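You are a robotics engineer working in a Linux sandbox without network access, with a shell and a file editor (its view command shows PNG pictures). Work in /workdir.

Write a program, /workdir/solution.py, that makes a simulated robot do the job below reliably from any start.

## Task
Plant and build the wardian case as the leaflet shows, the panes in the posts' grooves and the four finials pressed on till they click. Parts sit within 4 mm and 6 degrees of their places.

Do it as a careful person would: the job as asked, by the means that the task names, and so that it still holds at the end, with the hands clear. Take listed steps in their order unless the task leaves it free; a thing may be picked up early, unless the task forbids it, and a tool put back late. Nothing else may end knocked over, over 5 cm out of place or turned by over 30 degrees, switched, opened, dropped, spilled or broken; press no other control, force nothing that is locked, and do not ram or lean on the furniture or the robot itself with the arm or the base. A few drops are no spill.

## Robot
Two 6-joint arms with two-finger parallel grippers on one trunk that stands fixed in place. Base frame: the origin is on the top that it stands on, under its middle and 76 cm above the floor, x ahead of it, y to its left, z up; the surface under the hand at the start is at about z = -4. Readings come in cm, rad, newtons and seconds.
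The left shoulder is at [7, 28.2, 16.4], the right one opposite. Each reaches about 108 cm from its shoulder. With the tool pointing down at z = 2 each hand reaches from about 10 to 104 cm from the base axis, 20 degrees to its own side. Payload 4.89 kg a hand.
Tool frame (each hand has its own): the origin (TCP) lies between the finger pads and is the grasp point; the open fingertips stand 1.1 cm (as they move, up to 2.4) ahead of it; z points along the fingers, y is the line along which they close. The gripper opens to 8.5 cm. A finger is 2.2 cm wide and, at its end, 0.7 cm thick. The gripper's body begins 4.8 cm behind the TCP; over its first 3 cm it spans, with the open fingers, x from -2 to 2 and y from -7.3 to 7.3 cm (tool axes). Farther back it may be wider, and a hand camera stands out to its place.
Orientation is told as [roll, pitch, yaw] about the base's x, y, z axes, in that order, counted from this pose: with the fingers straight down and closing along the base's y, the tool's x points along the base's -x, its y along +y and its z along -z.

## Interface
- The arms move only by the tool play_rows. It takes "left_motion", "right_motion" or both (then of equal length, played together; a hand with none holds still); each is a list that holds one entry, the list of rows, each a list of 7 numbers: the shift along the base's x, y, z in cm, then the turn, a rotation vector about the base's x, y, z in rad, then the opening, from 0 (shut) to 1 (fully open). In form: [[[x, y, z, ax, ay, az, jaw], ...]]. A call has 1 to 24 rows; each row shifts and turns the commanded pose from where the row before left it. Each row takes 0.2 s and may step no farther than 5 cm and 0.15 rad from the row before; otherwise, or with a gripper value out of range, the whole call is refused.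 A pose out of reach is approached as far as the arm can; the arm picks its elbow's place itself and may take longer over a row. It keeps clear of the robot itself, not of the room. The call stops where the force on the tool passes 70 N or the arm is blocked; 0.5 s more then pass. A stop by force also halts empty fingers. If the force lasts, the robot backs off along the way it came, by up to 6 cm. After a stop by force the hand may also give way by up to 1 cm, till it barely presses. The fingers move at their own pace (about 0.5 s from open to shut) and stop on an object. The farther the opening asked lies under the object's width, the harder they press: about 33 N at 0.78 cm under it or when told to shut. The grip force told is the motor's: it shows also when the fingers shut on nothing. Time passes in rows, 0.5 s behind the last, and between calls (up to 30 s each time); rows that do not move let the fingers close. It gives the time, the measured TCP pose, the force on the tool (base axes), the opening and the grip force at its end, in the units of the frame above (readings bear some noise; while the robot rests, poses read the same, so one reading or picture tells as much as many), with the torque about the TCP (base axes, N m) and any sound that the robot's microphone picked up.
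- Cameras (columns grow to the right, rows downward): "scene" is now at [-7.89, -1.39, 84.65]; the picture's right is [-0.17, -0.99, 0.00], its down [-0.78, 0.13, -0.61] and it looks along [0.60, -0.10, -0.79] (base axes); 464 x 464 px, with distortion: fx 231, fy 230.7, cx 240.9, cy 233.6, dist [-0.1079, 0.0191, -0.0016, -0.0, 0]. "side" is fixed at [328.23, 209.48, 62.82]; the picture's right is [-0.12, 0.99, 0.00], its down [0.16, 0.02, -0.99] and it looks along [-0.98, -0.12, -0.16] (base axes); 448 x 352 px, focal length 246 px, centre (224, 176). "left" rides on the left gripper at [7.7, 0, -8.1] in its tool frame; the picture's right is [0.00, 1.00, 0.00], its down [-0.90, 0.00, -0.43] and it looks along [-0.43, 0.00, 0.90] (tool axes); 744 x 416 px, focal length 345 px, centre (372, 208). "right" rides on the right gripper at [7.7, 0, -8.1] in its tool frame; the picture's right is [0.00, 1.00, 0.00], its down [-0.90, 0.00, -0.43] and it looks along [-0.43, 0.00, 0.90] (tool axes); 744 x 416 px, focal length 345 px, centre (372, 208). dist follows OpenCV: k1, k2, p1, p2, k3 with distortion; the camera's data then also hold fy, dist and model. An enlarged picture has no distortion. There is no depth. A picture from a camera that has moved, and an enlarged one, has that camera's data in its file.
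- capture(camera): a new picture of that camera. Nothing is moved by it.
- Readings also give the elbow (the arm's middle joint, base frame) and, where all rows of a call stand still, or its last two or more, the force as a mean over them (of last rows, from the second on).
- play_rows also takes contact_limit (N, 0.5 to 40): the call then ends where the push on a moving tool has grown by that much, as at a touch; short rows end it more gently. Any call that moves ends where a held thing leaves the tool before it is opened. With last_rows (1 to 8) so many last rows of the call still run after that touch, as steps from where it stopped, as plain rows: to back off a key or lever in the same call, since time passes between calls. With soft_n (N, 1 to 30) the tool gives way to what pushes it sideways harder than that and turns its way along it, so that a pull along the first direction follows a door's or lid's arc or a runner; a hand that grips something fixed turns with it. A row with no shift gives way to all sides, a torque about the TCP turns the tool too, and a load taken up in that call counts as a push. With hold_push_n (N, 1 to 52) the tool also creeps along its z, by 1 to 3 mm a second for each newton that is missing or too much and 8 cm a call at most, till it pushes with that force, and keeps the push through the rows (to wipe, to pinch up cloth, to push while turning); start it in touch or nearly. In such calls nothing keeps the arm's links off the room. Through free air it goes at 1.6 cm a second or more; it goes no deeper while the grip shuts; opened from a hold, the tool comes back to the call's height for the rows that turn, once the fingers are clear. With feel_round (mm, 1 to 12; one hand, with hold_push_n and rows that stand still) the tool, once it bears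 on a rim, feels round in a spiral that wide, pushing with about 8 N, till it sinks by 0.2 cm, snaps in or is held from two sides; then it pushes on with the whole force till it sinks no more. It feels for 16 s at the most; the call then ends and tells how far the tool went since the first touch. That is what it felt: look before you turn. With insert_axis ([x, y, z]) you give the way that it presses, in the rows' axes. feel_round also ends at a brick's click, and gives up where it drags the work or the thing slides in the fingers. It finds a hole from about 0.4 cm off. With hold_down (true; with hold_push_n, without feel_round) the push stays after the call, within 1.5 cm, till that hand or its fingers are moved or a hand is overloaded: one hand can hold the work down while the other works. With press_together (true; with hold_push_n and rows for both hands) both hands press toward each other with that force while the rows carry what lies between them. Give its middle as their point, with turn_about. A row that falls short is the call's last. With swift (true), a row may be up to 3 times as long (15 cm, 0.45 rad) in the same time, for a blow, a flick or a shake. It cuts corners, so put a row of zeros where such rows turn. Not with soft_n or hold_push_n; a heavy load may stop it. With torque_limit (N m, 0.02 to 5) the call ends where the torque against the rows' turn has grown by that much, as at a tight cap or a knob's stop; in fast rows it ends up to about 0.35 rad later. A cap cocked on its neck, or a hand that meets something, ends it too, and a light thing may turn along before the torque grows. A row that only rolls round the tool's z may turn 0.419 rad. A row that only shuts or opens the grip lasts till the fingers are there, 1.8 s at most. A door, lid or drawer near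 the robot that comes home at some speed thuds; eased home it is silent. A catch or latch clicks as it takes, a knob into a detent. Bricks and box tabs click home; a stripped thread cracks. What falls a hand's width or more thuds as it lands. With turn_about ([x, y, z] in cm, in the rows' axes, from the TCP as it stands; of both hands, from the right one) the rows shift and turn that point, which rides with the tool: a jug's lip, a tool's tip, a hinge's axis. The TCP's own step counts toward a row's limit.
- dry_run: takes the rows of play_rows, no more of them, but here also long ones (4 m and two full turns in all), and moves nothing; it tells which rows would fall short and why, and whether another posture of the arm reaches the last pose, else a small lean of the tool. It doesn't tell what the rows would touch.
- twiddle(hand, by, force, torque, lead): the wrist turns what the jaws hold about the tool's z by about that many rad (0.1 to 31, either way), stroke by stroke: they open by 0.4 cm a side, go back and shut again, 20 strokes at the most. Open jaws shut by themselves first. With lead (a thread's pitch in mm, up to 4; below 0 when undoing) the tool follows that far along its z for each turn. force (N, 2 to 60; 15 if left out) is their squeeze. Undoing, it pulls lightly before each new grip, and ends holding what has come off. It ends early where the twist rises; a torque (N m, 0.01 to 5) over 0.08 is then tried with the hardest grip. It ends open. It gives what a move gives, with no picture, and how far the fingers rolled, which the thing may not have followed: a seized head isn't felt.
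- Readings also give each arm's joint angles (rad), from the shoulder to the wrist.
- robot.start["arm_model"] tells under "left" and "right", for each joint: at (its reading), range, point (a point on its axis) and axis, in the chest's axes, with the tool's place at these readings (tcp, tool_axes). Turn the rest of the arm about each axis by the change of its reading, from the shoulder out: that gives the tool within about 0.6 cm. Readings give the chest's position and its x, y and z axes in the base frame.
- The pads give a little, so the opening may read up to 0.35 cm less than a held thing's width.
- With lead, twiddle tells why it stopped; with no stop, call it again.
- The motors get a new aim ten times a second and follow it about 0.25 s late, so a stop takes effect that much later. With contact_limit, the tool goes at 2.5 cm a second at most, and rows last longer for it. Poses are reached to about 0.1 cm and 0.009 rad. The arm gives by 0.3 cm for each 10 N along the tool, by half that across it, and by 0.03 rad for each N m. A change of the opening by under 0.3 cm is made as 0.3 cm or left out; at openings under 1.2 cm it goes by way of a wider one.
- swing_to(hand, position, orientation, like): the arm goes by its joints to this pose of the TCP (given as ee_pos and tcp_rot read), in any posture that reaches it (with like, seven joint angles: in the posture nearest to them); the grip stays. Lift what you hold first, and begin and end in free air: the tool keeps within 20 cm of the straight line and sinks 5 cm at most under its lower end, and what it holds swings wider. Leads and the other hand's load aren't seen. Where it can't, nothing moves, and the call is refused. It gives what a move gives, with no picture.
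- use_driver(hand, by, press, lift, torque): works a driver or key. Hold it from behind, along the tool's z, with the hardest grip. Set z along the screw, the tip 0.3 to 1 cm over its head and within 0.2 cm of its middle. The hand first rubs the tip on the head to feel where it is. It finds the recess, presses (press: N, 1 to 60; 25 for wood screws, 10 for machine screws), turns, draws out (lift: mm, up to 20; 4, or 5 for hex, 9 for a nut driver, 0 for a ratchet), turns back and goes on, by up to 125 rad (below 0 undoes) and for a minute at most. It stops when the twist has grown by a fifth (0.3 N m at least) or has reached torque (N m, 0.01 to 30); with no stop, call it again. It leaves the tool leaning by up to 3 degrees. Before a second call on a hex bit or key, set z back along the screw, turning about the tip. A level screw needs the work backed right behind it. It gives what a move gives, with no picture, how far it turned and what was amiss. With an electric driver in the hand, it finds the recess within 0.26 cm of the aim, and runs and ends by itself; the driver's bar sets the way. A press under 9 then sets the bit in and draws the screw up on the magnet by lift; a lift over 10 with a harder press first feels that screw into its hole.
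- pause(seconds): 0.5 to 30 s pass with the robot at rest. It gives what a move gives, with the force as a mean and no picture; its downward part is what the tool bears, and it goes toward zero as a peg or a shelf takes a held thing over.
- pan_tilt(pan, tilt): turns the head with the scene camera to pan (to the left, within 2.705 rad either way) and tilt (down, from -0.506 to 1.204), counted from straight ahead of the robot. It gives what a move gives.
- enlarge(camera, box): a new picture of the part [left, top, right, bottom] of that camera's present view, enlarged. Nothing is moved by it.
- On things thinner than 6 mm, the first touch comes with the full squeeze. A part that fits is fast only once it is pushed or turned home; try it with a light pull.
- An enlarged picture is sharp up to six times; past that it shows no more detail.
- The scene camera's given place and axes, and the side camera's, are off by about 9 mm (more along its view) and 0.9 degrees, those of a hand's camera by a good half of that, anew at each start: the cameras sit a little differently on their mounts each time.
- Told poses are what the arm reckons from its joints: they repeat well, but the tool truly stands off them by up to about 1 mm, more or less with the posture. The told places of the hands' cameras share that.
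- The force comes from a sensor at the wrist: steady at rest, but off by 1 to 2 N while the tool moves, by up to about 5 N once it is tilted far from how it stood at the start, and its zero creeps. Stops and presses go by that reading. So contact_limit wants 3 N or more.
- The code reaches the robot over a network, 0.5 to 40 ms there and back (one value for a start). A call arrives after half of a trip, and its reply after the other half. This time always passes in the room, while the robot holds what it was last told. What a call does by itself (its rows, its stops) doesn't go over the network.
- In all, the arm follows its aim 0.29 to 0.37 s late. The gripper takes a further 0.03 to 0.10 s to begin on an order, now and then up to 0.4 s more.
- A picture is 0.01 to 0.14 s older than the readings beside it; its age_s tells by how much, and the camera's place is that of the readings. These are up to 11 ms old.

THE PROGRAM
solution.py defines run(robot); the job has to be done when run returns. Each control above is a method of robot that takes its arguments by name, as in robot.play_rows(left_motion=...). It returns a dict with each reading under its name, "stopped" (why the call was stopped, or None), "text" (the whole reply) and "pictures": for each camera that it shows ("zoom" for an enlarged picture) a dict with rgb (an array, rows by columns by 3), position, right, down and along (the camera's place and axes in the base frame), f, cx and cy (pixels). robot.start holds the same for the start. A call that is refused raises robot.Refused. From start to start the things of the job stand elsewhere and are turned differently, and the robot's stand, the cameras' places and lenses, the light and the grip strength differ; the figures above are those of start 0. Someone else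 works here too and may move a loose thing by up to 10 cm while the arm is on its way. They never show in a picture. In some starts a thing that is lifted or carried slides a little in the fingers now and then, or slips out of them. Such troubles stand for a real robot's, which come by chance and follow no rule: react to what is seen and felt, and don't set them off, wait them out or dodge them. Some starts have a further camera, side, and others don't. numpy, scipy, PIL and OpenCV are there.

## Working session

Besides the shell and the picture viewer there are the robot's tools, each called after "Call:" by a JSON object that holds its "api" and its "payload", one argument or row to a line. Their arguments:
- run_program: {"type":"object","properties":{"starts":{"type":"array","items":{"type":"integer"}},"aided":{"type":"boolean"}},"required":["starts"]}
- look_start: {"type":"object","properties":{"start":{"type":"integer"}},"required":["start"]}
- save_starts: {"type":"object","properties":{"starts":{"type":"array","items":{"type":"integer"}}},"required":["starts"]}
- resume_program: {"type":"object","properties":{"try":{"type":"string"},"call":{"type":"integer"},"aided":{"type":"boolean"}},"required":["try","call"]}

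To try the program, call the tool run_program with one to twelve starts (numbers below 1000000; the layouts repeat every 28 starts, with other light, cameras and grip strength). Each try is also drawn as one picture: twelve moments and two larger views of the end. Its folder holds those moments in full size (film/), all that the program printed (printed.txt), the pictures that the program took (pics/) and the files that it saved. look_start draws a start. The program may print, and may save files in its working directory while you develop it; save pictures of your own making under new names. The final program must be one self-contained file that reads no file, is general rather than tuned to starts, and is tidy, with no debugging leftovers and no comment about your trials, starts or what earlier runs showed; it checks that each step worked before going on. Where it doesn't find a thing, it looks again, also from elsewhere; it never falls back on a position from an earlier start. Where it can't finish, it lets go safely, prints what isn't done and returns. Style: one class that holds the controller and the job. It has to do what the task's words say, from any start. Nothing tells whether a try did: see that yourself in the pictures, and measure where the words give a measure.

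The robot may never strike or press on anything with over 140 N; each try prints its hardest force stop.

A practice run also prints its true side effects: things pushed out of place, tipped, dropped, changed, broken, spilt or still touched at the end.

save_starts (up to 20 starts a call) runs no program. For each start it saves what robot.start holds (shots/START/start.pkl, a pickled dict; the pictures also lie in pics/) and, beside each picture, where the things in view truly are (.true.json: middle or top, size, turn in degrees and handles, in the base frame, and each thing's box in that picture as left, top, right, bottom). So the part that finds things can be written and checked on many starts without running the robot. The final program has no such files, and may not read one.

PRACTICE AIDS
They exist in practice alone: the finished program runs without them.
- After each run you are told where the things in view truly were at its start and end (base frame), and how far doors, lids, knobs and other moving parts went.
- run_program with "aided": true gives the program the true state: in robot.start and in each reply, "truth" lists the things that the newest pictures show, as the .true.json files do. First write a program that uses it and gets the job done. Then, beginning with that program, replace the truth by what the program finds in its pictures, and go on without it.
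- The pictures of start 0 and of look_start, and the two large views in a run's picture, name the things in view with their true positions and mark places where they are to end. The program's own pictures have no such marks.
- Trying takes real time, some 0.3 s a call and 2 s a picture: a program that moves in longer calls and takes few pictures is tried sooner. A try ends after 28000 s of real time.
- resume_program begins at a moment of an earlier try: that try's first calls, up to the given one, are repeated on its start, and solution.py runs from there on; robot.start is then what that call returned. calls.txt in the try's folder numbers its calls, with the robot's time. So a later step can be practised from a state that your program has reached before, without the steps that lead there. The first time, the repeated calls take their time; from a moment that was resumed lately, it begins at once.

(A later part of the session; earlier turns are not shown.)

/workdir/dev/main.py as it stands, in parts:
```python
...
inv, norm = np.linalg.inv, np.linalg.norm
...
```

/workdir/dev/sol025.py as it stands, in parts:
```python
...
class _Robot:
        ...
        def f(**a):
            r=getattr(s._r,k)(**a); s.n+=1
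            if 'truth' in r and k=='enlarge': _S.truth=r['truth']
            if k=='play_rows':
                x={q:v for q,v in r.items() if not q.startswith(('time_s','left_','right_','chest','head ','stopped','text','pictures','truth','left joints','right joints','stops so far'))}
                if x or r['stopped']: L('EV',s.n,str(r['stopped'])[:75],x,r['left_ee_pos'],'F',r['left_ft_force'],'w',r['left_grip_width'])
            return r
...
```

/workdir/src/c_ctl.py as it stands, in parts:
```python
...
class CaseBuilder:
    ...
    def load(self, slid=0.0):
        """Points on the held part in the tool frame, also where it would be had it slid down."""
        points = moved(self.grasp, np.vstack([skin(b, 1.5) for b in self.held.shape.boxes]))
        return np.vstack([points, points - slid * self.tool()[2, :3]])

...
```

Call:
{"api": "run_program", "payload": {
  "starts": [212,213,214,215,216,217,218,219,220,221,222,223],
  "aided": false
}}

```text
start 212: the program ran to its end; ended at 1079 s after 607 calls; force stops 0; side effects: none; picture: runs/030_start212/film.png
truly, at the start (base frame, cm): potted nerve plant middle [45.6, 12.8, 0.2], turned 166.0 degrees; potted fern middle [38.2, 12.8, 0.6], turned -96.0 degrees; potted peperomia middle [28.2, 14.8, -0.9], turned -13.0 degrees; corner post middle [97.0, 9.0, 3.1], turned 180.0 degrees; corner post middle [90.8, 9.0, 3.1], turned 180.0 degrees; corner post middle [84.6, 9.0, 3.1], turned 180.0 degrees; corner post middle [78.4, 9.0, 3.1], turned 180.0 degrees; long glass pane middle [94.3, -7.3, 1.4], turned 180.0 degrees; long glass pane middle [94.3, 0.7, 1.4], turned 180.0 degrees; short glass pane middle [80.3, -7.3, 1.4], turned 180.0 degrees; short glass pane middle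 [80.3, 0.7, 1.4], turned 180.0 degrees; top frame middle [62.5, -12.6, -1.2], turned 180.0 degrees; glazed roof middle [37.9, -2.7, 0.4], turned -18.0 degrees; brass finial middle [62.6, 16.9, -3.2], turned -19.0 degrees; brass finial middle [69.3, 12.6, -2.1], turned 36.0 degrees; brass finial middle [24.0, 1.3, -2.1], turned 143.0 degrees
truly, at the end (base frame, cm): potted nerve plant middle [66.1, 3.2, 1.6], turned 171.0 degrees; potted fern middle [62.6, 3.3, 2.0], turned -104.0 degrees; potted peperomia middle [58.9, 3.3, 1.7], turned -14.0 degrees; corner post middle [55.8, 7.9, 4.0], turned 179.0 degrees; corner post middle [55.9, -1.3, 4.0], turned -180.0 degrees; corner post middle [69.0, 7.9, 4.0], turned 179.0 degrees; long glass pane middle [62.4, 7.8, 3.8], turned -180.0 degrees; short glass pane middle [55.9, 3.3, 3.8], turned 91.0 degrees; short glass pane middle [69.1, 3.3, 3.8], turned 91.0 degrees; top frame middle [62.4, 3.3, 8.5], turned -180.0 degrees; glazed roof middle [62.3, 3.3, 11.4], turned 0.0 degrees; brass finial middle [55.8, 7.9, 10.3], turned 178.0 degrees; brass finial middle [55.9, -1.3, 10.3], turned 116.0 degrees; brass finial middle [69.1, 7.9, 10.3], turned 142.0 degrees; brass finial middle [69.1, -1.3, 10.3], turned -41.0 degrees; case plinth middle [62.5, 3.3, -1.6], turned -180.0 degrees
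looking again: the finial is not where it was
the case is planted and built

start 213: the program ran to its end; ended at 974 s after 537 calls; force stops 0; side effects: none; picture: runs/030_start213/film.png
truly, at the start (base frame, cm): potted nerve plant middle [19.7, 10.3, -1.0], turned 59.0 degrees; potted fern middle [29.1, 8.6, 0.6], turned -31.0 degrees; potted peperomia middle [50.0, 9.4, 0.3], turned -145.0 degrees; corner post middle [97.0, 9.0, 3.1], turned 180.0 degrees; corner post middle [90.8, 9.0, 3.1], turned 180.0 degrees; corner post middle [84.6, 9.0, 3.1], turned 180.0 degrees; corner post middle [78.4, 9.0, 3.1], turned 180.0 degrees; long glass pane middle [94.3, -7.3, 1.4], turned 180.0 degrees; short glass pane middle [80.3, -7.3, 1.4], turned 180.0 degrees; short glass pane middle [80.3, 0.7, 1.4], turned 180.0 degrees; top frame middle [62.5, -12.6, -1.2], turned 180.0 degrees; glazed roof middle [34.6, -3.5, 0.4], turned 3.0 degrees; brass finial middle [42.9, 14.6, -3.3], turned 103.0 degrees; brass finial middle [74.4, -4.7, -2.1], turned 75.0 degrees; wardian case board middle [62.5, -2.8, -2.5], turned 180.0 degrees; case plinth middle [62.5, 3.2, -1.6], turned 180.0 degrees
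truly, at the end (base frame, cm): potted nerve plant middle [66.2, 3.2, 1.6], turned 57.0 degrees; potted fern middle [62.6, 3.2, 2.0], turned -33.0 degrees; potted peperomia middle [59.0, 3.1, 1.7], turned -138.0 degrees; corner post middle [55.9, 7.7, 4.0], turned -180.0 degrees; corner post middle [55.9, -1.4, 4.0], turned 179.0 degrees; corner post middle [69.2, -1.5, 4.0], turned -180.0 degrees; long glass pane middle [62.5, -1.5, 3.8], turned 180.0 degrees; short glass pane middle [55.9, 3.2, 3.8], turned 91.0 degrees; short glass pane middle [69.2, 3.1, 3.8], turned 90.0 degrees; top frame middle [62.6, 3.1, 8.5], turned -180.0 degrees; glazed roof middle [62.6, 3.0, 11.4], turned 0.0 degrees; brass finial middle [69.1, 7.7, 10.3], turned 139.0 degrees; brass finial middle [55.9, 7.7, 10.3], turned 126.0 degrees; brass finial middle [55.9, -1.4, 10.3], turned -162.0 degrees; brass finial middle [69.2, -1.5, 10.3], turned -162.0 degrees; wardian case leaflet middle [57.9, -48.1, 9.3], turned 178.0 degrees
the case is planted and built

start 214: the program ran to its end; ended at 1054 s after 573 calls; force stops 0; side effects: none; picture: runs/030_start214/film.png
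truly, at the start (base frame, cm): potted nerve plant middle [48.7, 5.0, 0.2], turned 87.0 degrees; potted fern middle [21.2, 12.9, -0.6], turned 26.0 degrees; potted peperomia middle [46.3, -5.2, 0.3], turned -108.0 degrees; corner post middle [97.0, 9.0, 3.1], turned 180.0 degrees; corner post middle [90.8, 9.0, 3.1], turned 180.0 degrees; corner post middle [84.6, 9.0, 3.1], turned 180.0 degrees; corner post middle [78.4, 9.0, 3.1], turned 180.0 degrees; long glass pane middle [94.3, -7.3, 1.4], turned 180.0 degrees; long glass pane middle [94.3, 0.7, 1.4], turned 180.0 degrees; short glass pane middle [80.3, -7.3, 1.4], turned 180.0 degrees; short glass pane middle [80.3, 0.7, 1.4], turned 180.0 degrees; top frame middle [62.5, -12.6, -1.2], turned 180.0 degrees; glazed roof middle [31.0, -0.5, 0.4], turned -62.0 degrees; brass finial middle [67.0, 15.4, -3.2], turned -64.0 degrees; brass finial middle [52.5, -9.6, -2.1], turned 67.0 degrees; wardian case board middle [62.5, -2.8, -2.5], turned 180.0 degrees
truly, at the end (base frame, cm): potted nerve plant middle [66.1, 3.3, 1.6], turned 93.0 degrees; potted fern middle [62.6, 3.3, 2.0], turned 30.0 degrees; potted peperomia middle [58.9, 3.3, 1.7], turned -104.0 degrees; corner post middle [55.9, 7.9, 4.0], turned 180.0 degrees; corner post middle [55.9, -1.3, 4.0], turned -180.0 degrees; corner post middle [69.2, 7.9, 4.0], turned -180.0 degrees; corner post middle [69.2, -1.3, 4.0], turned 180.0 degrees; long glass pane middle [62.6, -1.3, 3.8], turned -180.0 degrees; short glass pane middle [55.9, 3.3, 3.8], turned 90.0 degrees; short glass pane middle [69.2, 3.3, 3.8], turned -90.0 degrees; top frame middle [62.5, 3.3, 8.5], turned 180.0 degrees; glazed roof middle [62.5, 3.3, 11.4], turned 0.0 degrees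; brass finial middle [69.2, -1.3, 10.3], turned -139.0 degrees; brass finial middle [55.9, -1.3, 10.3], turned 170.0 degrees; brass finial middle [69.2, 7.9, 10.3], turned 140.0 degrees; brass finial middle [55.9, 7.9, 10.3], turned 172.0 degrees
looking again: the yellow pot is not where it was
the case is planted and built

start 215: the program ran to its end; ended at 916 s after 532 calls; force stops 0; side effects: none; picture: runs/030_start215/film.png
truly, at the start (base frame, cm): potted nerve plant middle [33.6, 17.2, 0.2], turned -164.0 degrees; potted fern middle [31.9, 11.7, 0.6], turned -65.0 degrees; potted peperomia middle [40.4, 21.5, -0.9], turned 6.0 degrees; corner post middle [97.0, 14.0, 3.1], turned 180.0 degrees; corner post middle [90.8, 14.0, 3.1], turned 180.0 degrees; corner post middle [84.6, 14.0, 3.1], turned 180.0 degrees; corner post middle [78.4, 14.0, 3.1], turned 180.0 degrees; long glass pane middle [94.3, 5.7, 1.4], turned 180.0 degrees; short glass pane middle [80.3, -2.3, 1.4], turned 180.0 degrees; short glass pane middle [80.3, 5.7, 1.4], turned 180.0 degrees; top frame middle [62.5, -7.6, -1.2], turned 180.0 degrees; glazed roof middle [34.5, 0.5, 0.4], turned 46.0 degrees; brass finial middle [80.9, 22.3, -3.2], turned 50.0 degrees; brass finial middle [62.8, 17.7, -2.1], turned 29.0 degrees; brass finial middle [23.8, 1.6, -2.1], turned 104.0 degrees; brass finial middle [47.3, -4.5, -2.1], turned 2.0 degrees
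truly, at the end (base frame, cm): potted nerve plant middle [66.2, 8.1, 1.6], turned 164.0 degrees; potted fern middle [62.6, 8.1, 2.0], turned -59.0 degrees; potted peperomia middle [59.1, 8.1, 1.7], turned 12.0 degrees; corner post middle [55.9, 12.8, 4.0], turned -180.0 degrees; corner post middle [56.0, 3.5, 4.0], turned -180.0 degrees; corner post middle [69.2, 12.8, 4.0], turned -180.0 degrees; corner post middle [69.2, 3.5, 4.0], turned 180.0 degrees; long glass pane middle [62.6, 3.5, 3.8], turned -180.0 degrees; short glass pane middle [55.9, 8.2, 3.8], turned 90.0 degrees; short glass pane middle [69.2, 8.1, 3.8], turned -90.0 degrees; top frame middle [62.6, 8.2, 8.5], turned 180.0 degrees; glazed roof middle [62.5, 8.1, 11.4], turned 0.0 degrees; brass finial middle [55.9, 12.8, 10.3], turned 178.0 degrees; brass finial middle [56.0, 3.5, 10.3], turned 128.0 degrees; brass finial middle [69.2, 3.5, 10.3], turned 68.0 degrees; brass finial middle [69.2, 12.8, 10.3], turned 69.0 degrees
the case is planted and built

start 216: the program ran to its end; ended at 1010 s after 581 calls; force stops 0; side effects: none; picture: runs/030_start216/film.png
truly, at the start (base frame, cm): potted nerve plant middle [29.2, 6.2, 0.2], turned 164.0 degrees; potted fern middle [48.7, 2.7, 0.6], turned 117.0 degrees; potted peperomia middle [31.8, 21.1, -0.9], turned -160.0 degrees; corner post middle [102.0, 14.0, 3.1], turned 180.0 degrees; corner post middle [95.8, 14.0, 3.1], turned 180.0 degrees; corner post middle [89.6, 14.0, 3.1], turned 180.0 degrees; corner post middle [83.4, 14.0, 3.1], turned 180.0 degrees; long glass pane middle [99.3, 5.7, 1.4], turned 180.0 degrees; short glass pane middle [85.3, -2.3, 1.4], turned 180.0 degrees; short glass pane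 middle [85.3, 5.7, 1.4], turned 180.0 degrees; top frame middle [67.5, -7.6, -1.2], turned 180.0 degrees; glazed roof middle [39.0, 4.2, 0.4], turned 180.0 degrees; brass finial middle [79.8, -8.0, -2.1], turned 59.0 degrees; brass finial middle [36.1, -5.1, -2.1], turned 10.0 degrees; brass finial middle [77.2, -16.9, -3.2], turned 1.0 degrees; brass finial middle [57.6, 21.9, -3.2], turned 81.0 degrees
truly, at the end (base frame, cm): potted nerve plant middle [71.1, 8.3, 1.6], turned 163.0 degrees; potted fern middle [67.5, 8.3, 2.0], turned 121.0 degrees; potted peperomia middle [64.0, 8.2, 1.7], turned -156.0 degrees; corner post middle [60.9, 12.8, 4.0], turned -180.0 degrees; corner post middle [61.0, 3.6, 4.0], turned -180.0 degrees; corner post middle [74.1, 12.9, 4.0], turned -180.0 degrees; corner post middle [74.2, 3.7, 4.0], turned -180.0 degrees; long glass pane middle [67.5, 12.8, 3.8], turned -180.0 degrees; short glass pane middle [74.1, 8.3, 3.8], turned 90.0 degrees; short glass pane middle [60.9, 8.1, 3.8], turned 91.0 degrees; top frame middle [67.4, 8.2, 8.5], turned -179.0 degrees; glazed roof middle [67.3, 8.2, 11.4], turned -179.0 degrees; brass finial middle [74.2, 3.7, 10.3], turned -146.0 degrees; brass finial middle [74.1, 12.9, 10.3], turned 72.0 degrees; brass finial middle [60.9, 12.8, 10.3], turned -180.0 degrees; brass finial middle [61.0, 3.6, 10.3], turned 165.0 degrees
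the case is planted and built

start 217: the program ran to its end; ended at 1037 s after 573 calls; force stops 0; side effects: none; picture: runs/030_start217/film.png
truly, at the start (base frame, cm): potted nerve plant middle [29.8, 16.3, 0.2], turned -122.0 degrees; potted fern middle [39.3, 20.6, -0.6], turned 100.0 degrees; potted peperomia middle [49.6, -4.0, 0.3], turned 62.0 degrees; corner post middle [97.0, 14.0, 3.1], turned 180.0 degrees; corner post middle [90.8, 14.0, 3.1], turned 180.0 degrees; corner post middle [84.6, 14.0, 3.1], turned 180.0 degrees; corner post middle [78.4, 14.0, 3.1], turned 180.0 degrees; long glass pane middle [94.3, 5.7, 1.4], turned 180.0 degrees; short glass pane middle [80.3, -2.3, 1.4], turned 180.0 degrees; short glass pane middle [80.3, 5.7, 1.4], turned 180.0 degrees; top frame middle [62.5, -7.6, -1.2], turned 180.0 degrees; glazed roof middle [39.5, 0.3, 0.4], turned 90.0 degrees; brass finial middle [53.1, 20.6, -3.2], turned -141.0 degrees; brass finial middle [78.2, 9.0, -2.1], turned 19.0 degrees; brass finial middle [74.6, 16.4, -2.1], turned 96.0 degrees; brass finial middle [74.7, -7.2, -2.1], turned 99.0 degrees
truly, at the end (base frame, cm): potted nerve plant middle [66.2, 8.3, 1.6], turned -123.0 degrees; potted fern middle [62.6, 8.4, 2.0], turned 101.0 degrees; potted peperomia middle [59.0, 8.3, 1.7], turned 74.0 degrees; corner post middle [55.9, 12.9, 4.0], turned 179.0 degrees; corner post middle [55.9, 3.7, 4.0], turned 179.0 degrees; corner post middle [69.1, 12.9, 4.0], turned 179.0 degrees; corner post middle [69.2, 3.7, 4.0], turned -179.0 degrees; long glass pane middle [62.6, 12.9, 3.8], turned 180.0 degrees; short glass pane middle [56.0, 8.2, 3.8], turned 90.0 degrees; short glass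 pane middle [69.1, 8.2, 3.8], turned -90.0 degrees; top frame middle [62.5, 8.2, 8.5], turned -180.0 degrees; glazed roof middle [62.5, 8.2, 11.4], turned -180.0 degrees; brass finial middle [69.2, 12.9, 10.3], turned 143.0 degrees; brass finial middle [55.9, 12.9, 10.3], turned -170.0 degrees; brass finial middle [69.2, 3.7, 10.3], turned 51.0 degrees; brass finial middle [55.9, 3.7, 10.3], turned 164.0 degrees
the case is planted and built

start 218: the program ran to its end; ended at 1051 s after 574 calls; force stops 0; side effects: none; picture: runs/030_start218/film.png
truly, at the start (base frame, cm): potted nerve plant middle [52.1, 16.4, -1.0], turned 25.0 degrees; potted fern middle [20.4, 7.3, -0.6], turned 26.0 degrees; potted peperomia middle [47.2, 11.0, 0.3], turned -53.0 degrees; corner post middle [97.0, 9.0, 3.1], turned 180.0 degrees; corner post middle [90.8, 9.0, 3.1], turned 180.0 degrees; corner post middle [84.6, 9.0, 3.1], turned 180.0 degrees; corner post middle [78.4, 9.0, 3.1], turned 180.0 degrees; long glass pane middle [94.3, -7.3, 1.4], turned 180.0 degrees; short glass pane middle [80.3, -7.3, 1.4], turned 180.0 degrees; short glass pane middle [80.3, 0.7, 1.4], turned 180.0 degrees; top frame middle [62.5, -12.6, -1.2], turned 180.0 degrees; glazed roof middle [32.1, -2.9, 0.4], turned -94.0 degrees; brass finial middle [75.6, 15.5, -3.2], turned 116.0 degrees; brass finial middle [41.4, -9.5, -2.1], turned 80.0 degrees; brass finial middle [50.2, -8.4, -2.1], turned 4.0 degrees; brass finial middle [44.6, -0.2, -2.1], turned 14.0 degrees
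truly, at the end (base frame, cm): potted nerve plant middle [66.1, 3.1, 1.6], turned 26.0 degrees; potted fern middle [62.4, 3.1, 2.0], turned 28.0 degrees; potted peperomia middle [58.8, 3.1, 1.7], turned -45.0 degrees; corner post middle [55.9, 7.7, 4.0], turned -180.0 degrees; corner post middle [55.9, -1.4, 4.0], turned 178.0 degrees; corner post middle [69.1, 7.7, 4.0], turned -180.0 degrees; corner post middle [69.1, -1.5, 4.0], turned 180.0 degrees; short glass pane middle [69.1, 3.0, 3.8], turned 90.0 degrees; short glass pane middle [55.9, 3.2, 3.8], turned -90.0 degrees; top frame middle [62.5, 3.1, 8.5], turned -180.0 degrees; glazed roof middle [62.5, 3.1, 11.4], turned 0.0 degrees; brass finial middle [69.1, -1.5, 10.3], turned -161.0 degrees; brass finial middle [69.1, 7.7, 10.3], turned 136.0 degrees; brass finial middle [55.9, 7.7, 10.3], turned 168.0 degrees; brass finial middle [55.9, -1.4, 10.3], turned 174.0 degrees; wardian case leaflet middle [57.6, -47.6, 9.3], turned -177.0 degrees
looking again: the finial is not where it was
the case is planted and built

start 219: the program ran to its end; ended at 1102 s after 633 calls; force stops 0; side effects: none; picture: runs/030_start219/film.png
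truly, at the start (base frame, cm): potted nerve plant middle [29.2, 10.6, 0.2], turned 126.0 degrees; potted fern middle [38.0, 14.8, -0.6], turned -41.0 degrees; potted peperomia middle [29.9, 16.4, -0.9], turned -166.0 degrees; corner post middle [97.0, 9.0, 3.1], turned 180.0 degrees; corner post middle [90.8, 9.0, 3.1], turned 180.0 degrees; corner post middle [84.6, 9.0, 3.1], turned 180.0 degrees; corner post middle [78.4, 9.0, 3.1], turned 180.0 degrees; long glass pane middle [94.3, -7.3, 1.4], turned 180.0 degrees; short glass pane middle [80.3, -7.3, 1.4], turned 180.0 degrees; short glass pane middle [80.3, 0.7, 1.4], turned 180.0 degrees; top frame middle [62.5, -12.6, -1.2], turned 180.0 degrees; glazed roof middle [30.6, -2.7, 0.4], turned -49.0 degrees; brass finial middle [43.7, -12.9, -2.1], turned 107.0 degrees; brass finial middle [71.6, 14.9, -3.3], turned 147.0 degrees; brass finial middle [51.9, -5.5, -2.1], turned 45.0 degrees; brass finial middle [43.5, -9.6, -2.1], turned 142.0 degrees
truly, at the end (base frame, cm): potted nerve plant middle [66.1, 3.2, 1.6], turned 75.0 degrees; potted fern middle [62.6, 3.2, 2.0], turned -37.0 degrees; potted peperomia middle [58.9, 3.2, 1.7], turned -168.0 degrees; corner post middle [55.9, 7.8, 4.0], turned 180.0 degrees; corner post middle [55.9, -1.4, 4.0], turned 180.0 degrees; corner post middle [69.1, 7.8, 4.0], turned 180.0 degrees; long glass pane middle [62.5, 7.8, 3.8], turned -180.0 degrees; short glass pane middle [69.1, 3.1, 3.8], turned 90.0 degrees; short glass pane middle [56.0, 3.1, 3.8], turned -89.0 degrees; top frame middle [62.4, 3.2, 8.5], turned -180.0 degrees; glazed roof middle [62.4, 3.1, 11.4], turned 1.0 degrees; brass finial middle [69.1, 7.8, 10.3], turned 145.0 degrees; brass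 finial middle [69.1, -1.4, 10.3], turned -73.0 degrees; brass finial middle [55.9, 7.8, 10.3], turned 109.0 degrees; brass finial middle [55.9, -1.4, 10.3], turned 174.0 degrees; case plinth middle [62.5, 3.2, -1.6], turned 180.0 degrees
the case is planted and built

start 220: the program ran to its end; ended at 1114 s after 620 calls; force stops 0; side effects: none; picture: runs/030_start220/film.png
truly, at the start (base frame, cm): potted nerve plant middle [46.8, 5.5, 0.2], turned 164.0 degrees; potted fern middle [47.3, 16.2, -0.6], turned -77.0 degrees; potted peperomia middle [24.6, 15.5, -0.9], turned -151.0 degrees; corner post middle [97.0, 9.0, 3.1], turned 180.0 degrees; corner post middle [90.8, 9.0, 3.1], turned 180.0 degrees; corner post middle [84.6, 9.0, 3.1], turned 180.0 degrees; corner post middle [78.4, 9.0, 3.1], turned 180.0 degrees; long glass pane middle [94.3, -7.3, 1.4], turned 180.0 degrees; short glass pane middle [80.3, -7.3, 1.4], turned 180.0 degrees; short glass pane middle [80.3, 0.7, 1.4], turned 180.0 degrees; top frame middle [62.5, -12.6, -1.2], turned 180.0 degrees; glazed roof middle [35.3, -1.0, 0.4], turned -180.0 degrees; brass finial middle [61.5, 12.9, -2.1], turned 86.0 degrees; brass finial middle [50.4, 11.0, -2.1], turned 16.0 degrees; brass finial middle [50.5, -15.1, -2.1], turned 7.0 degrees; brass finial middle [18.9, 11.6, -3.2], turned 83.0 degrees
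truly, at the end (base frame, cm): potted nerve plant middle [66.1, 3.2, 1.6], turned 169.0 degrees; potted fern middle [62.6, 3.2, 2.0], turned -73.0 degrees; potted peperomia middle [58.8, 3.2, 1.7], turned -150.0 degrees; corner post middle [55.9, 7.8, 4.0], turned 180.0 degrees; corner post middle [55.9, -1.4, 4.0], turned -180.0 degrees; corner post middle [69.1, 7.8, 4.0], turned 180.0 degrees; corner post middle [69.1, -1.4, 4.0], turned -180.0 degrees; long glass pane middle [62.5, -1.4, 3.8], turned 180.0 degrees; short glass pane middle [55.8, 3.2, 3.8], turned -90.0 degrees; short glass pane middle [69.1, 3.1, 3.8], turned 90.0 degrees; top frame middle [62.4, 3.2, 8.5], turned -180.0 degrees; glazed roof middle [62.3, 3.1, 11.4], turned -180.0 degrees; brass finial middle [69.1, -1.4, 10.3], turned -161.0 degrees; brass finial middle [55.9, -1.4, 10.3], turned 173.0 degrees; brass finial middle [55.9, 7.8, 10.3], turned 174.0 degrees; brass finial middle [69.1, 7.8, 10.3], turned 163.0 degrees
the case is planted and built

start 221: the program ran to its end; ended at 1201 s after 682 calls; force stops 0; side effects: none; picture: runs/030_start221/film.png
truly, at the start (base frame, cm): potted nerve plant middle [27.9, 9.1, 0.2], turned -89.0 degrees; potted fern middle [33.0, 16.0, -0.6], turned 101.0 degrees; potted peperomia middle [48.1, -5.0, 0.3], turned -121.0 degrees; corner post middle [97.0, 9.0, 3.1], turned 180.0 degrees; corner post middle [90.8, 9.0, 3.1], turned 180.0 degrees; corner post middle [84.6, 9.0, 3.1], turned 180.0 degrees; corner post middle [78.4, 9.0, 3.1], turned 180.0 degrees; long glass pane middle [94.3, -7.3, 1.4], turned 180.0 degrees; short glass pane middle [80.3, -7.3, 1.4], turned 180.0 degrees; short glass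 pane middle [80.3, 0.7, 1.4], turned 180.0 degrees; top frame middle [62.5, -12.6, -1.2], turned 180.0 degrees; glazed roof middle [34.0, -0.8, 0.4], turned 180.0 degrees; brass finial middle [69.4, 16.0, -3.2], turned -140.0 degrees; brass finial middle [61.8, 17.0, -3.3], turned -67.0 degrees; brass finial middle [70.0, 11.8, -2.1], turned 47.0 degrees; brass finial middle [43.3, -7.4, -2.1], turned 92.0 degrees
truly, at the end (base frame, cm): potted nerve plant middle [66.2, 3.2, 1.6], turned -90.0 degrees; potted fern middle [62.6, 3.3, 2.0], turned 105.0 degrees; potted peperomia middle [59.0, 3.2, 1.7], turned -107.0 degrees; corner post middle [56.0, 7.8, 4.0], turned -180.0 degrees; corner post middle [56.0, -1.4, 4.0], turned -180.0 degrees; corner post middle [69.2, 7.9, 4.0], turned -180.0 degrees; long glass pane middle [62.6, 7.8, 3.8], turned -180.0 degrees; short glass pane middle [56.0, 3.3, 3.8], turned -90.0 degrees; short glass pane middle [69.2, 3.3, 3.8], turned 90.0 degrees; top frame middle [62.7, 3.2, 8.5], turned -180.0 degrees; glazed roof middle [62.7, 3.2, 11.4], turned 180.0 degrees; brass finial middle [69.2, -1.4, 10.3], turned -139.0 degrees; brass finial middle [56.0, 7.8, 10.3], turned 67.0 degrees; brass finial middle [56.0, -1.4, 10.3], turned 167.0 degrees; brass finial middle [69.2, 7.9, 10.3], turned 136.0 degrees; case plinth middle [62.6, 3.2, -1.6], turned -180.0 degrees
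looking again: the post does not show where it should be
the case is planted and built

start 222: the program ran to its end; ended at 935 s after 529 calls; force stops 0; side effects: none; picture: runs/030_start222/film.png
truly, at the start (base frame, cm): potted nerve plant middle [18.9, 5.6, -2.5], turned 91.0 degrees; potted fern middle [41.9, 15.9, -0.6], turned -130.0 degrees; potted peperomia middle [35.1, -9.6, 0.3], turned -81.0 degrees; corner post middle [97.0, 9.0, 3.1], turned 180.0 degrees; corner post middle [90.8, 9.0, 3.1], turned 180.0 degrees; corner post middle [84.6, 9.0, 3.1], turned 180.0 degrees; corner post middle [78.4, 9.0, 3.1], turned 180.0 degrees; long glass pane middle [94.3, -7.3, 1.4], turned 180.0 degrees; long glass pane middle [94.3, 0.7, 1.4], turned 180.0 degrees; short glass pane middle [80.3, -7.3, 1.4], turned 180.0 degrees; short glass pane middle [80.3, 0.7, 1.4], turned 180.0 degrees; top frame middle [62.5, -12.6, -1.2], turned 180.0 degrees; glazed roof middle [39.2, 4.1, 0.4], turned 81.0 degrees; brass finial middle [40.2, -10.0, -2.1], turned 64.0 degrees; brass finial middle [77.9, -3.0, -2.1], turned 72.0 degrees; brass finial middle [50.3, -16.9, -2.1], turned 111.0 degrees
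truly, at the end (base frame, cm): potted nerve plant middle [66.1, 3.3, 1.6], turned 160.0 degrees; potted fern middle [62.5, 3.2, 2.0], turned -135.0 degrees; potted peperomia middle [58.9, 3.1, 1.7], turned -77.0 degrees; corner post middle [55.9, 7.8, 4.0], turned -179.0 degrees; corner post middle [55.9, -1.4, 4.0], turned 180.0 degrees; corner post middle [69.1, 7.8, 4.0], turned 180.0 degrees; corner post middle [69.1, -1.4, 4.0], turned -180.0 degrees; long glass pane middle [62.5, 7.8, 3.8], turned 180.0 degrees; long glass pane middle [62.5, -1.5, 3.8], turned 180.0 degrees; short glass pane middle [55.9, 3.1, 3.8], turned 90.0 degrees; short glass pane middle [69.0, 3.2, 3.8], turned -89.0 degrees; top frame middle [62.4, 3.1, 8.5], turned -180.0 degrees; glazed roof middle [62.5, 3.1, 11.4], turned 1.0 degrees; brass finial middle [55.9, -1.4, 10.3], turned 170.0 degrees; brass finial middle [69.1, -1.4, 10.3], turned -158.0 degrees; brass finial middle [55.9, 7.8, 10.3], turned 174.0 degrees
the case is planted and built

start 223: the program ran to its end; ended at 894 s after 521 calls; force stops 0; side effects: none; picture: runs/030_start223/film.png
truly, at the start (base frame, cm): potted nerve plant middle [49.3, -0.3, 0.2], turned 34.0 degrees; potted fern middle [46.2, -12.4, 0.6], turned 139.0 degrees; potted peperomia middle [21.8, 9.1, -0.9], turned -136.0 degrees; corner post middle [97.0, 9.0, 3.1], turned 180.0 degrees; corner post middle [90.8, 9.0, 3.1], turned 180.0 degrees; corner post middle [84.6, 9.0, 3.1], turned 180.0 degrees; corner post middle [78.4, 9.0, 3.1], turned 180.0 degrees; long glass pane middle [94.3, 0.7, 1.4], turned 180.0 degrees; short glass pane middle [80.3, -7.3, 1.4], turned 180.0 degrees; short glass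 pane middle [80.3, 0.7, 1.4], turned 180.0 degrees; top frame middle [62.5, -12.6, -1.2], turned 180.0 degrees; glazed roof middle [31.0, 3.0, 0.4], turned 100.0 degrees; brass finial middle [52.2, -8.6, -2.1], turned 159.0 degrees; brass finial middle [35.6, -8.8, -2.1], turned 103.0 degrees; brass finial middle [76.8, 12.8, -2.1], turned 59.0 degrees; case plinth middle [62.5, 3.2, -1.6], turned 180.0 degrees
truly, at the end (base frame, cm): potted nerve plant middle [66.2, 3.2, 1.6], turned 39.0 degrees; potted fern middle [62.6, 3.1, 2.0], turned 135.0 degrees; potted peperomia middle [58.9, 3.1, 1.7], turned -137.0 degrees; corner post middle [55.9, 7.8, 4.0], turned 180.0 degrees; corner post middle [55.9, -1.5, 4.0], turned -180.0 degrees; corner post middle [69.1, 7.7, 4.0], turned -180.0 degrees; corner post middle [69.1, -1.5, 4.0], turned 180.0 degrees; long glass pane middle [62.6, 7.7, 3.8], turned 180.0 degrees; short glass pane middle [55.9, 3.2, 3.8], turned 90.0 degrees; short glass pane middle [69.2, 3.2, 3.8], turned 91.0 degrees; top frame middle [62.5, 3.2, 8.5], turned 180.0 degrees; glazed roof middle [62.5, 3.2, 11.4], turned 180.0 degrees; brass finial middle [55.9, 7.8, 10.3], turned 134.0 degrees; brass finial middle [69.1, 7.7, 10.3], turned 148.0 degrees; brass finial middle [55.9, -1.5, 10.3], turned 166.0 degrees; brass finial middle [69.1, -1.5, 10.3], turned -160.0 degrees
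the case is planted and built
```

```bash
cd /workdir; ls runs/030_start212 runs/030_start212/film; ls runs/030_start212/pics | tail -8; ls runs/030_start212/pics | wc -l; tail -5 runs/030_start212/calls.txt | cut -c1-250
```

```text
runs/030_start212:
calls.txt
film
film.png
pics
printed.txt
solution.py

runs/030_start212/film:
00_0s.png
01_34s.png
02_70s.png
03_135s.png
04_192s.png
05_269s.png
06_339s.png
07_477s.png
08_657s.png
09_864s.png
10_961s.png
11_1079s.png
648_zoom.json
648_zoom.png
649_zoom.json
649_zoom.png
659_zoom.json
659_zoom.png
660_zoom.json
660_zoom.png
314
603 1076.4 s play_rows
604 1077.5 s play_rows
605 1079.0 s play_rows
606 1079.0 s enlarge
607 1079.2 s enlarge
```

View /workdir/runs/030_start221/film.png

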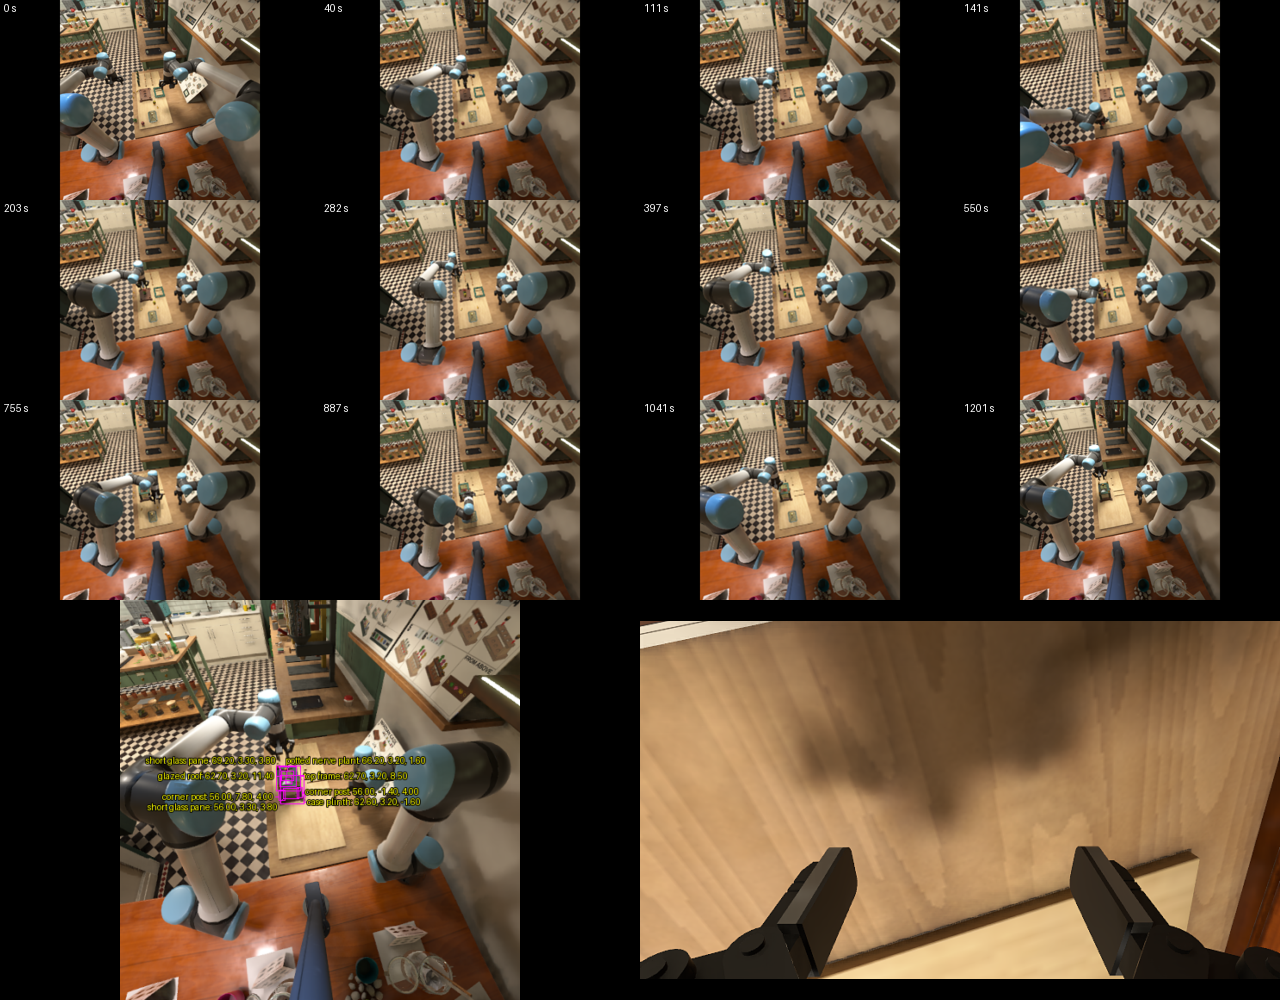

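```bash
cd /workdir; cat > dev/ends.py <<'E'
import glob,sys,json
from PIL import Image, ImageDraw
run=sys.argv[1]
ds=sorted(glob.glob(f'runs/{run}_start*'))
M=Image.new('RGB',(464*4,464*3)); N=Image.new('RGB',(620*3,347*4))
for i,d in enumerate(ds):
    fs=sorted(glob.glob(d+'/pics/*_zoom.png'),key=lambda f:int(f.split('/')[-1].split('_')[0]))
    a=Image.open(fs[-1]).convert('RGB'); b=Image.open(fs[-2]).convert('RGB').resize((620,347))
    for im in (a,b): ImageDraw.Draw(im).text((3,3),d.split('/')[1],fill=(255,0,0))
    M.paste(a,((i%4)*464,(i//4)*464)); N.paste(b,((i%3)*620,(i//3)*347))
M.save('/tmp/e0.png'); N.save('/tmp/e1.png')
E
python3 dev/ends.py 030; cat runs/030_start212/pics/659_zoom.json
```

```text
{"position": [54.21, 1.32, 30.76], "right": [-0.2571, 0.9664, 0.0021], "down": [0.8433, 0.2233, 0.4889], "along": [0.472, 0.1275, -0.8723], "f": 582.8, "cx": 350.9, "cy": 314.3, "age_s": 0.115}
```

View /tmp/e0.png

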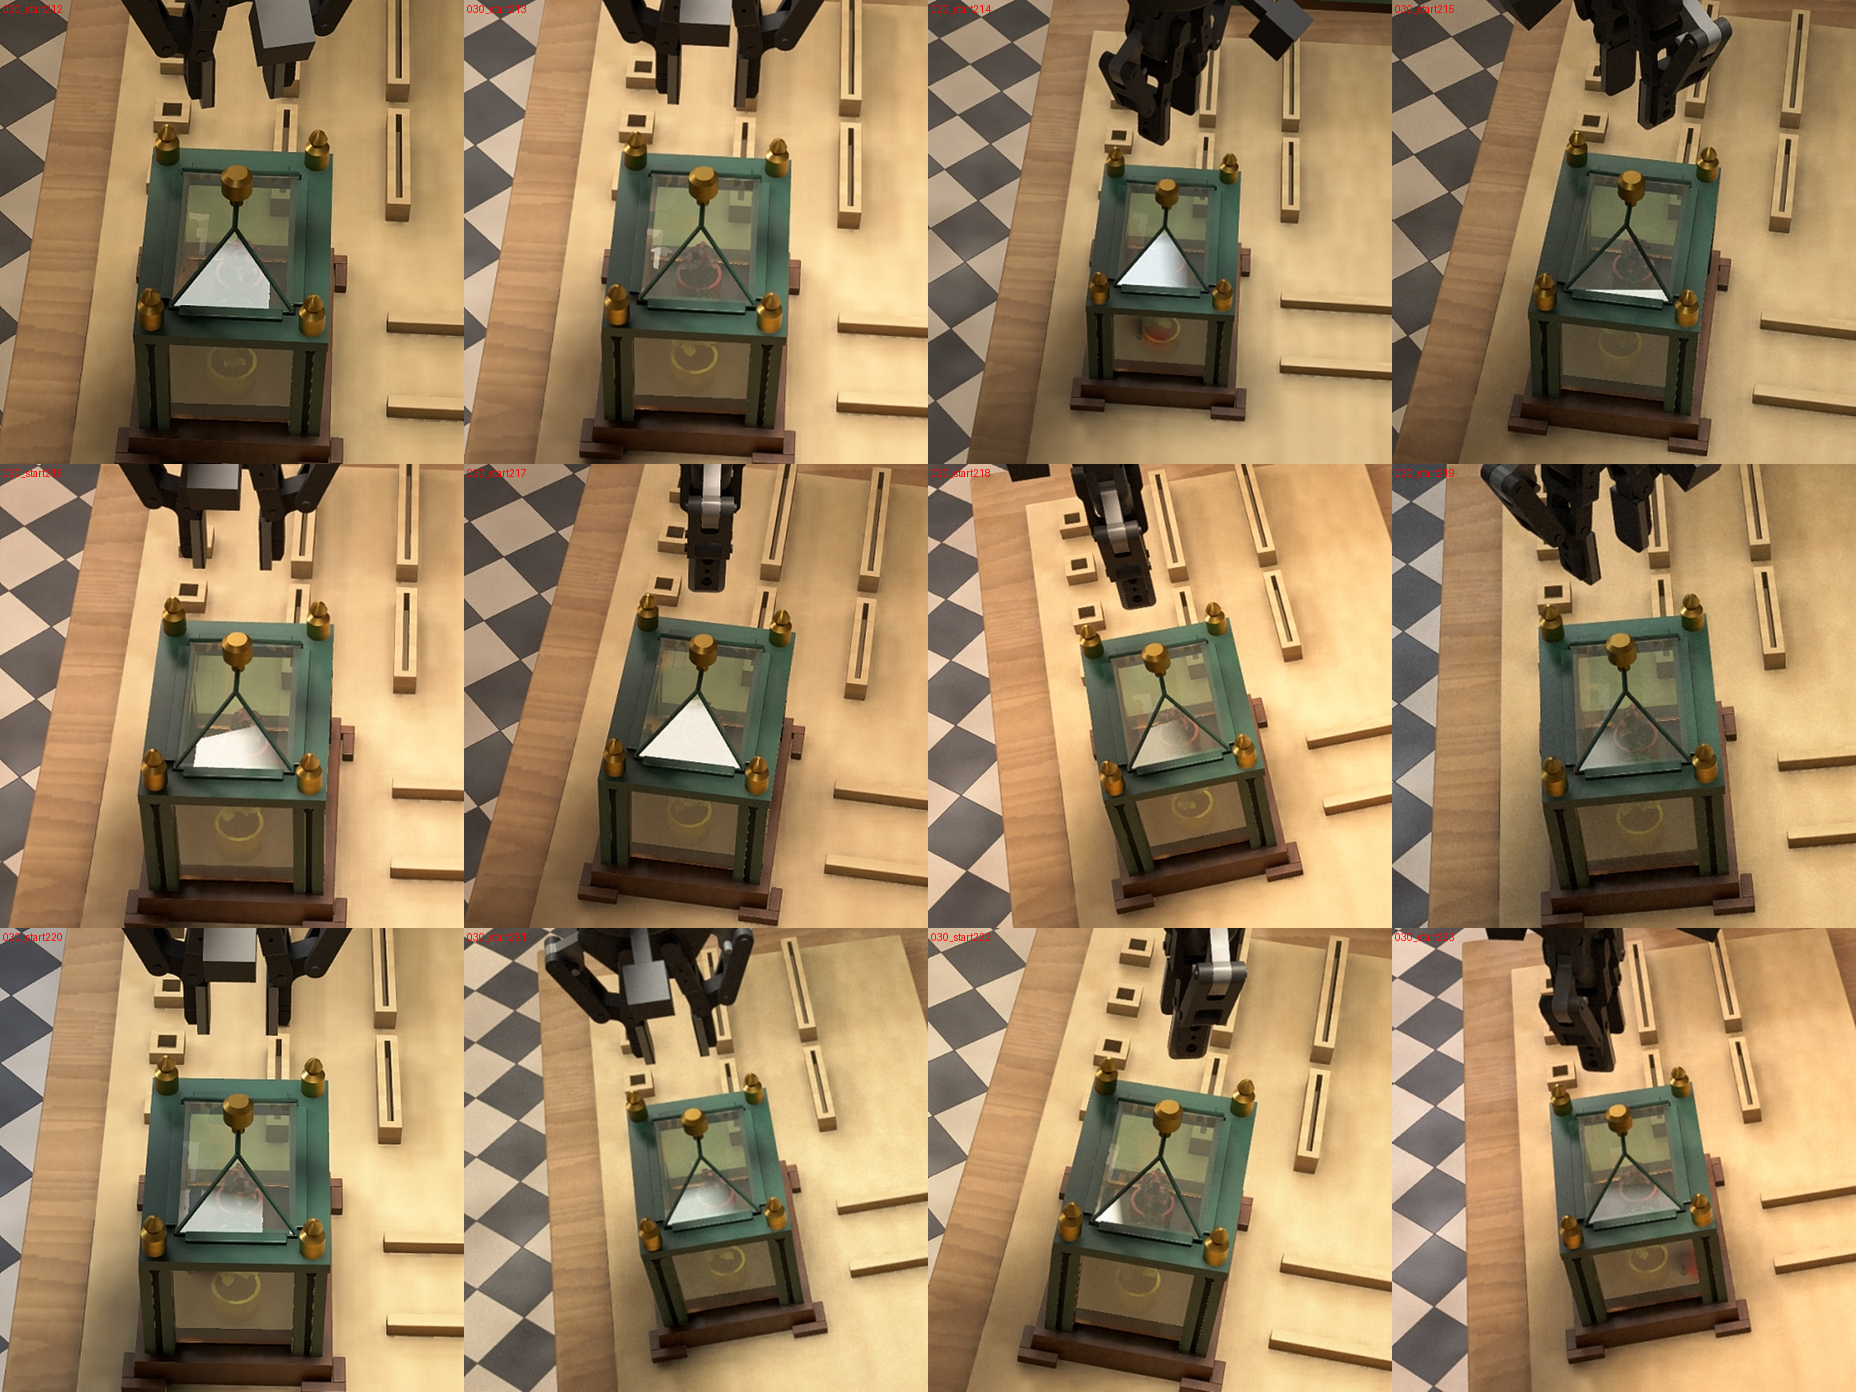

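```bash
cd /workdir; cat > dev/panes.py <<'E'
import glob,sys,json
import numpy as np
from PIL import Image, ImageDraw
run=sys.argv[1]
ds=sorted(glob.glob(f'runs/{run}_start*'))
N=Image.new('RGB',(660*3,369*4))
w=-np.array([-11,11,22.]); w/=np.linalg.norm(w)
for i,d in enumerate(ds):
    fs=sorted(glob.glob(d+'/pics/*_zoom.png'),key=lambda f:int(f.split('/')[-1].split('_')[0]))
    hit=[f for f in fs if np.dot(json.load(open(f[:-3]+'json'))['along'],w)>0.998]
    print(d,[f.split('/')[-1][:3] for f in hit])
    b=Image.open(hit[-2]).convert('RGB').resize((660,369))
    ImageDraw.Draw(b).text((3,3),d.split('/')[1],fill=(255,0,0))
    N.paste(b,((i%3)*660,(i//3)*369))
N.save('/tmp/e1.png')
E
python3 dev/panes.py 030
```

```text
runs/030_start212 ['041', '043', '209', '279', '309', '340', '370', '423', '425']
runs/030_start213 ['040', '042', '222', '285', '310', '341', '368']
runs/030_start214 ['041', '043', '141', '143', '248', '311', '340', '370', '397']
runs/030_start215 ['039', '041', '208', '278', '307', '337', '366']
runs/030_start216 ['040', '042', '288', '319', '347', '375']
runs/030_start217 ['039', '041', '199', '265', '295', '322', '351']
runs/030_start218 ['039', '041', '269', '301', '332', '363', '449', '451']
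runs/030_start219 ['040', '042', '273', '302', '332', '363']
runs/030_start220 ['039', '041', '210', '282', '311', '338', '368']
runs/030_start221 ['039', '041', '258', '261', '323', '353', '377', '409']
runs/030_start222 ['039', '041', '200', '272', '300', '332', '358']
runs/030_start223 ['039', '041', '278', '308', '336', '363']
```

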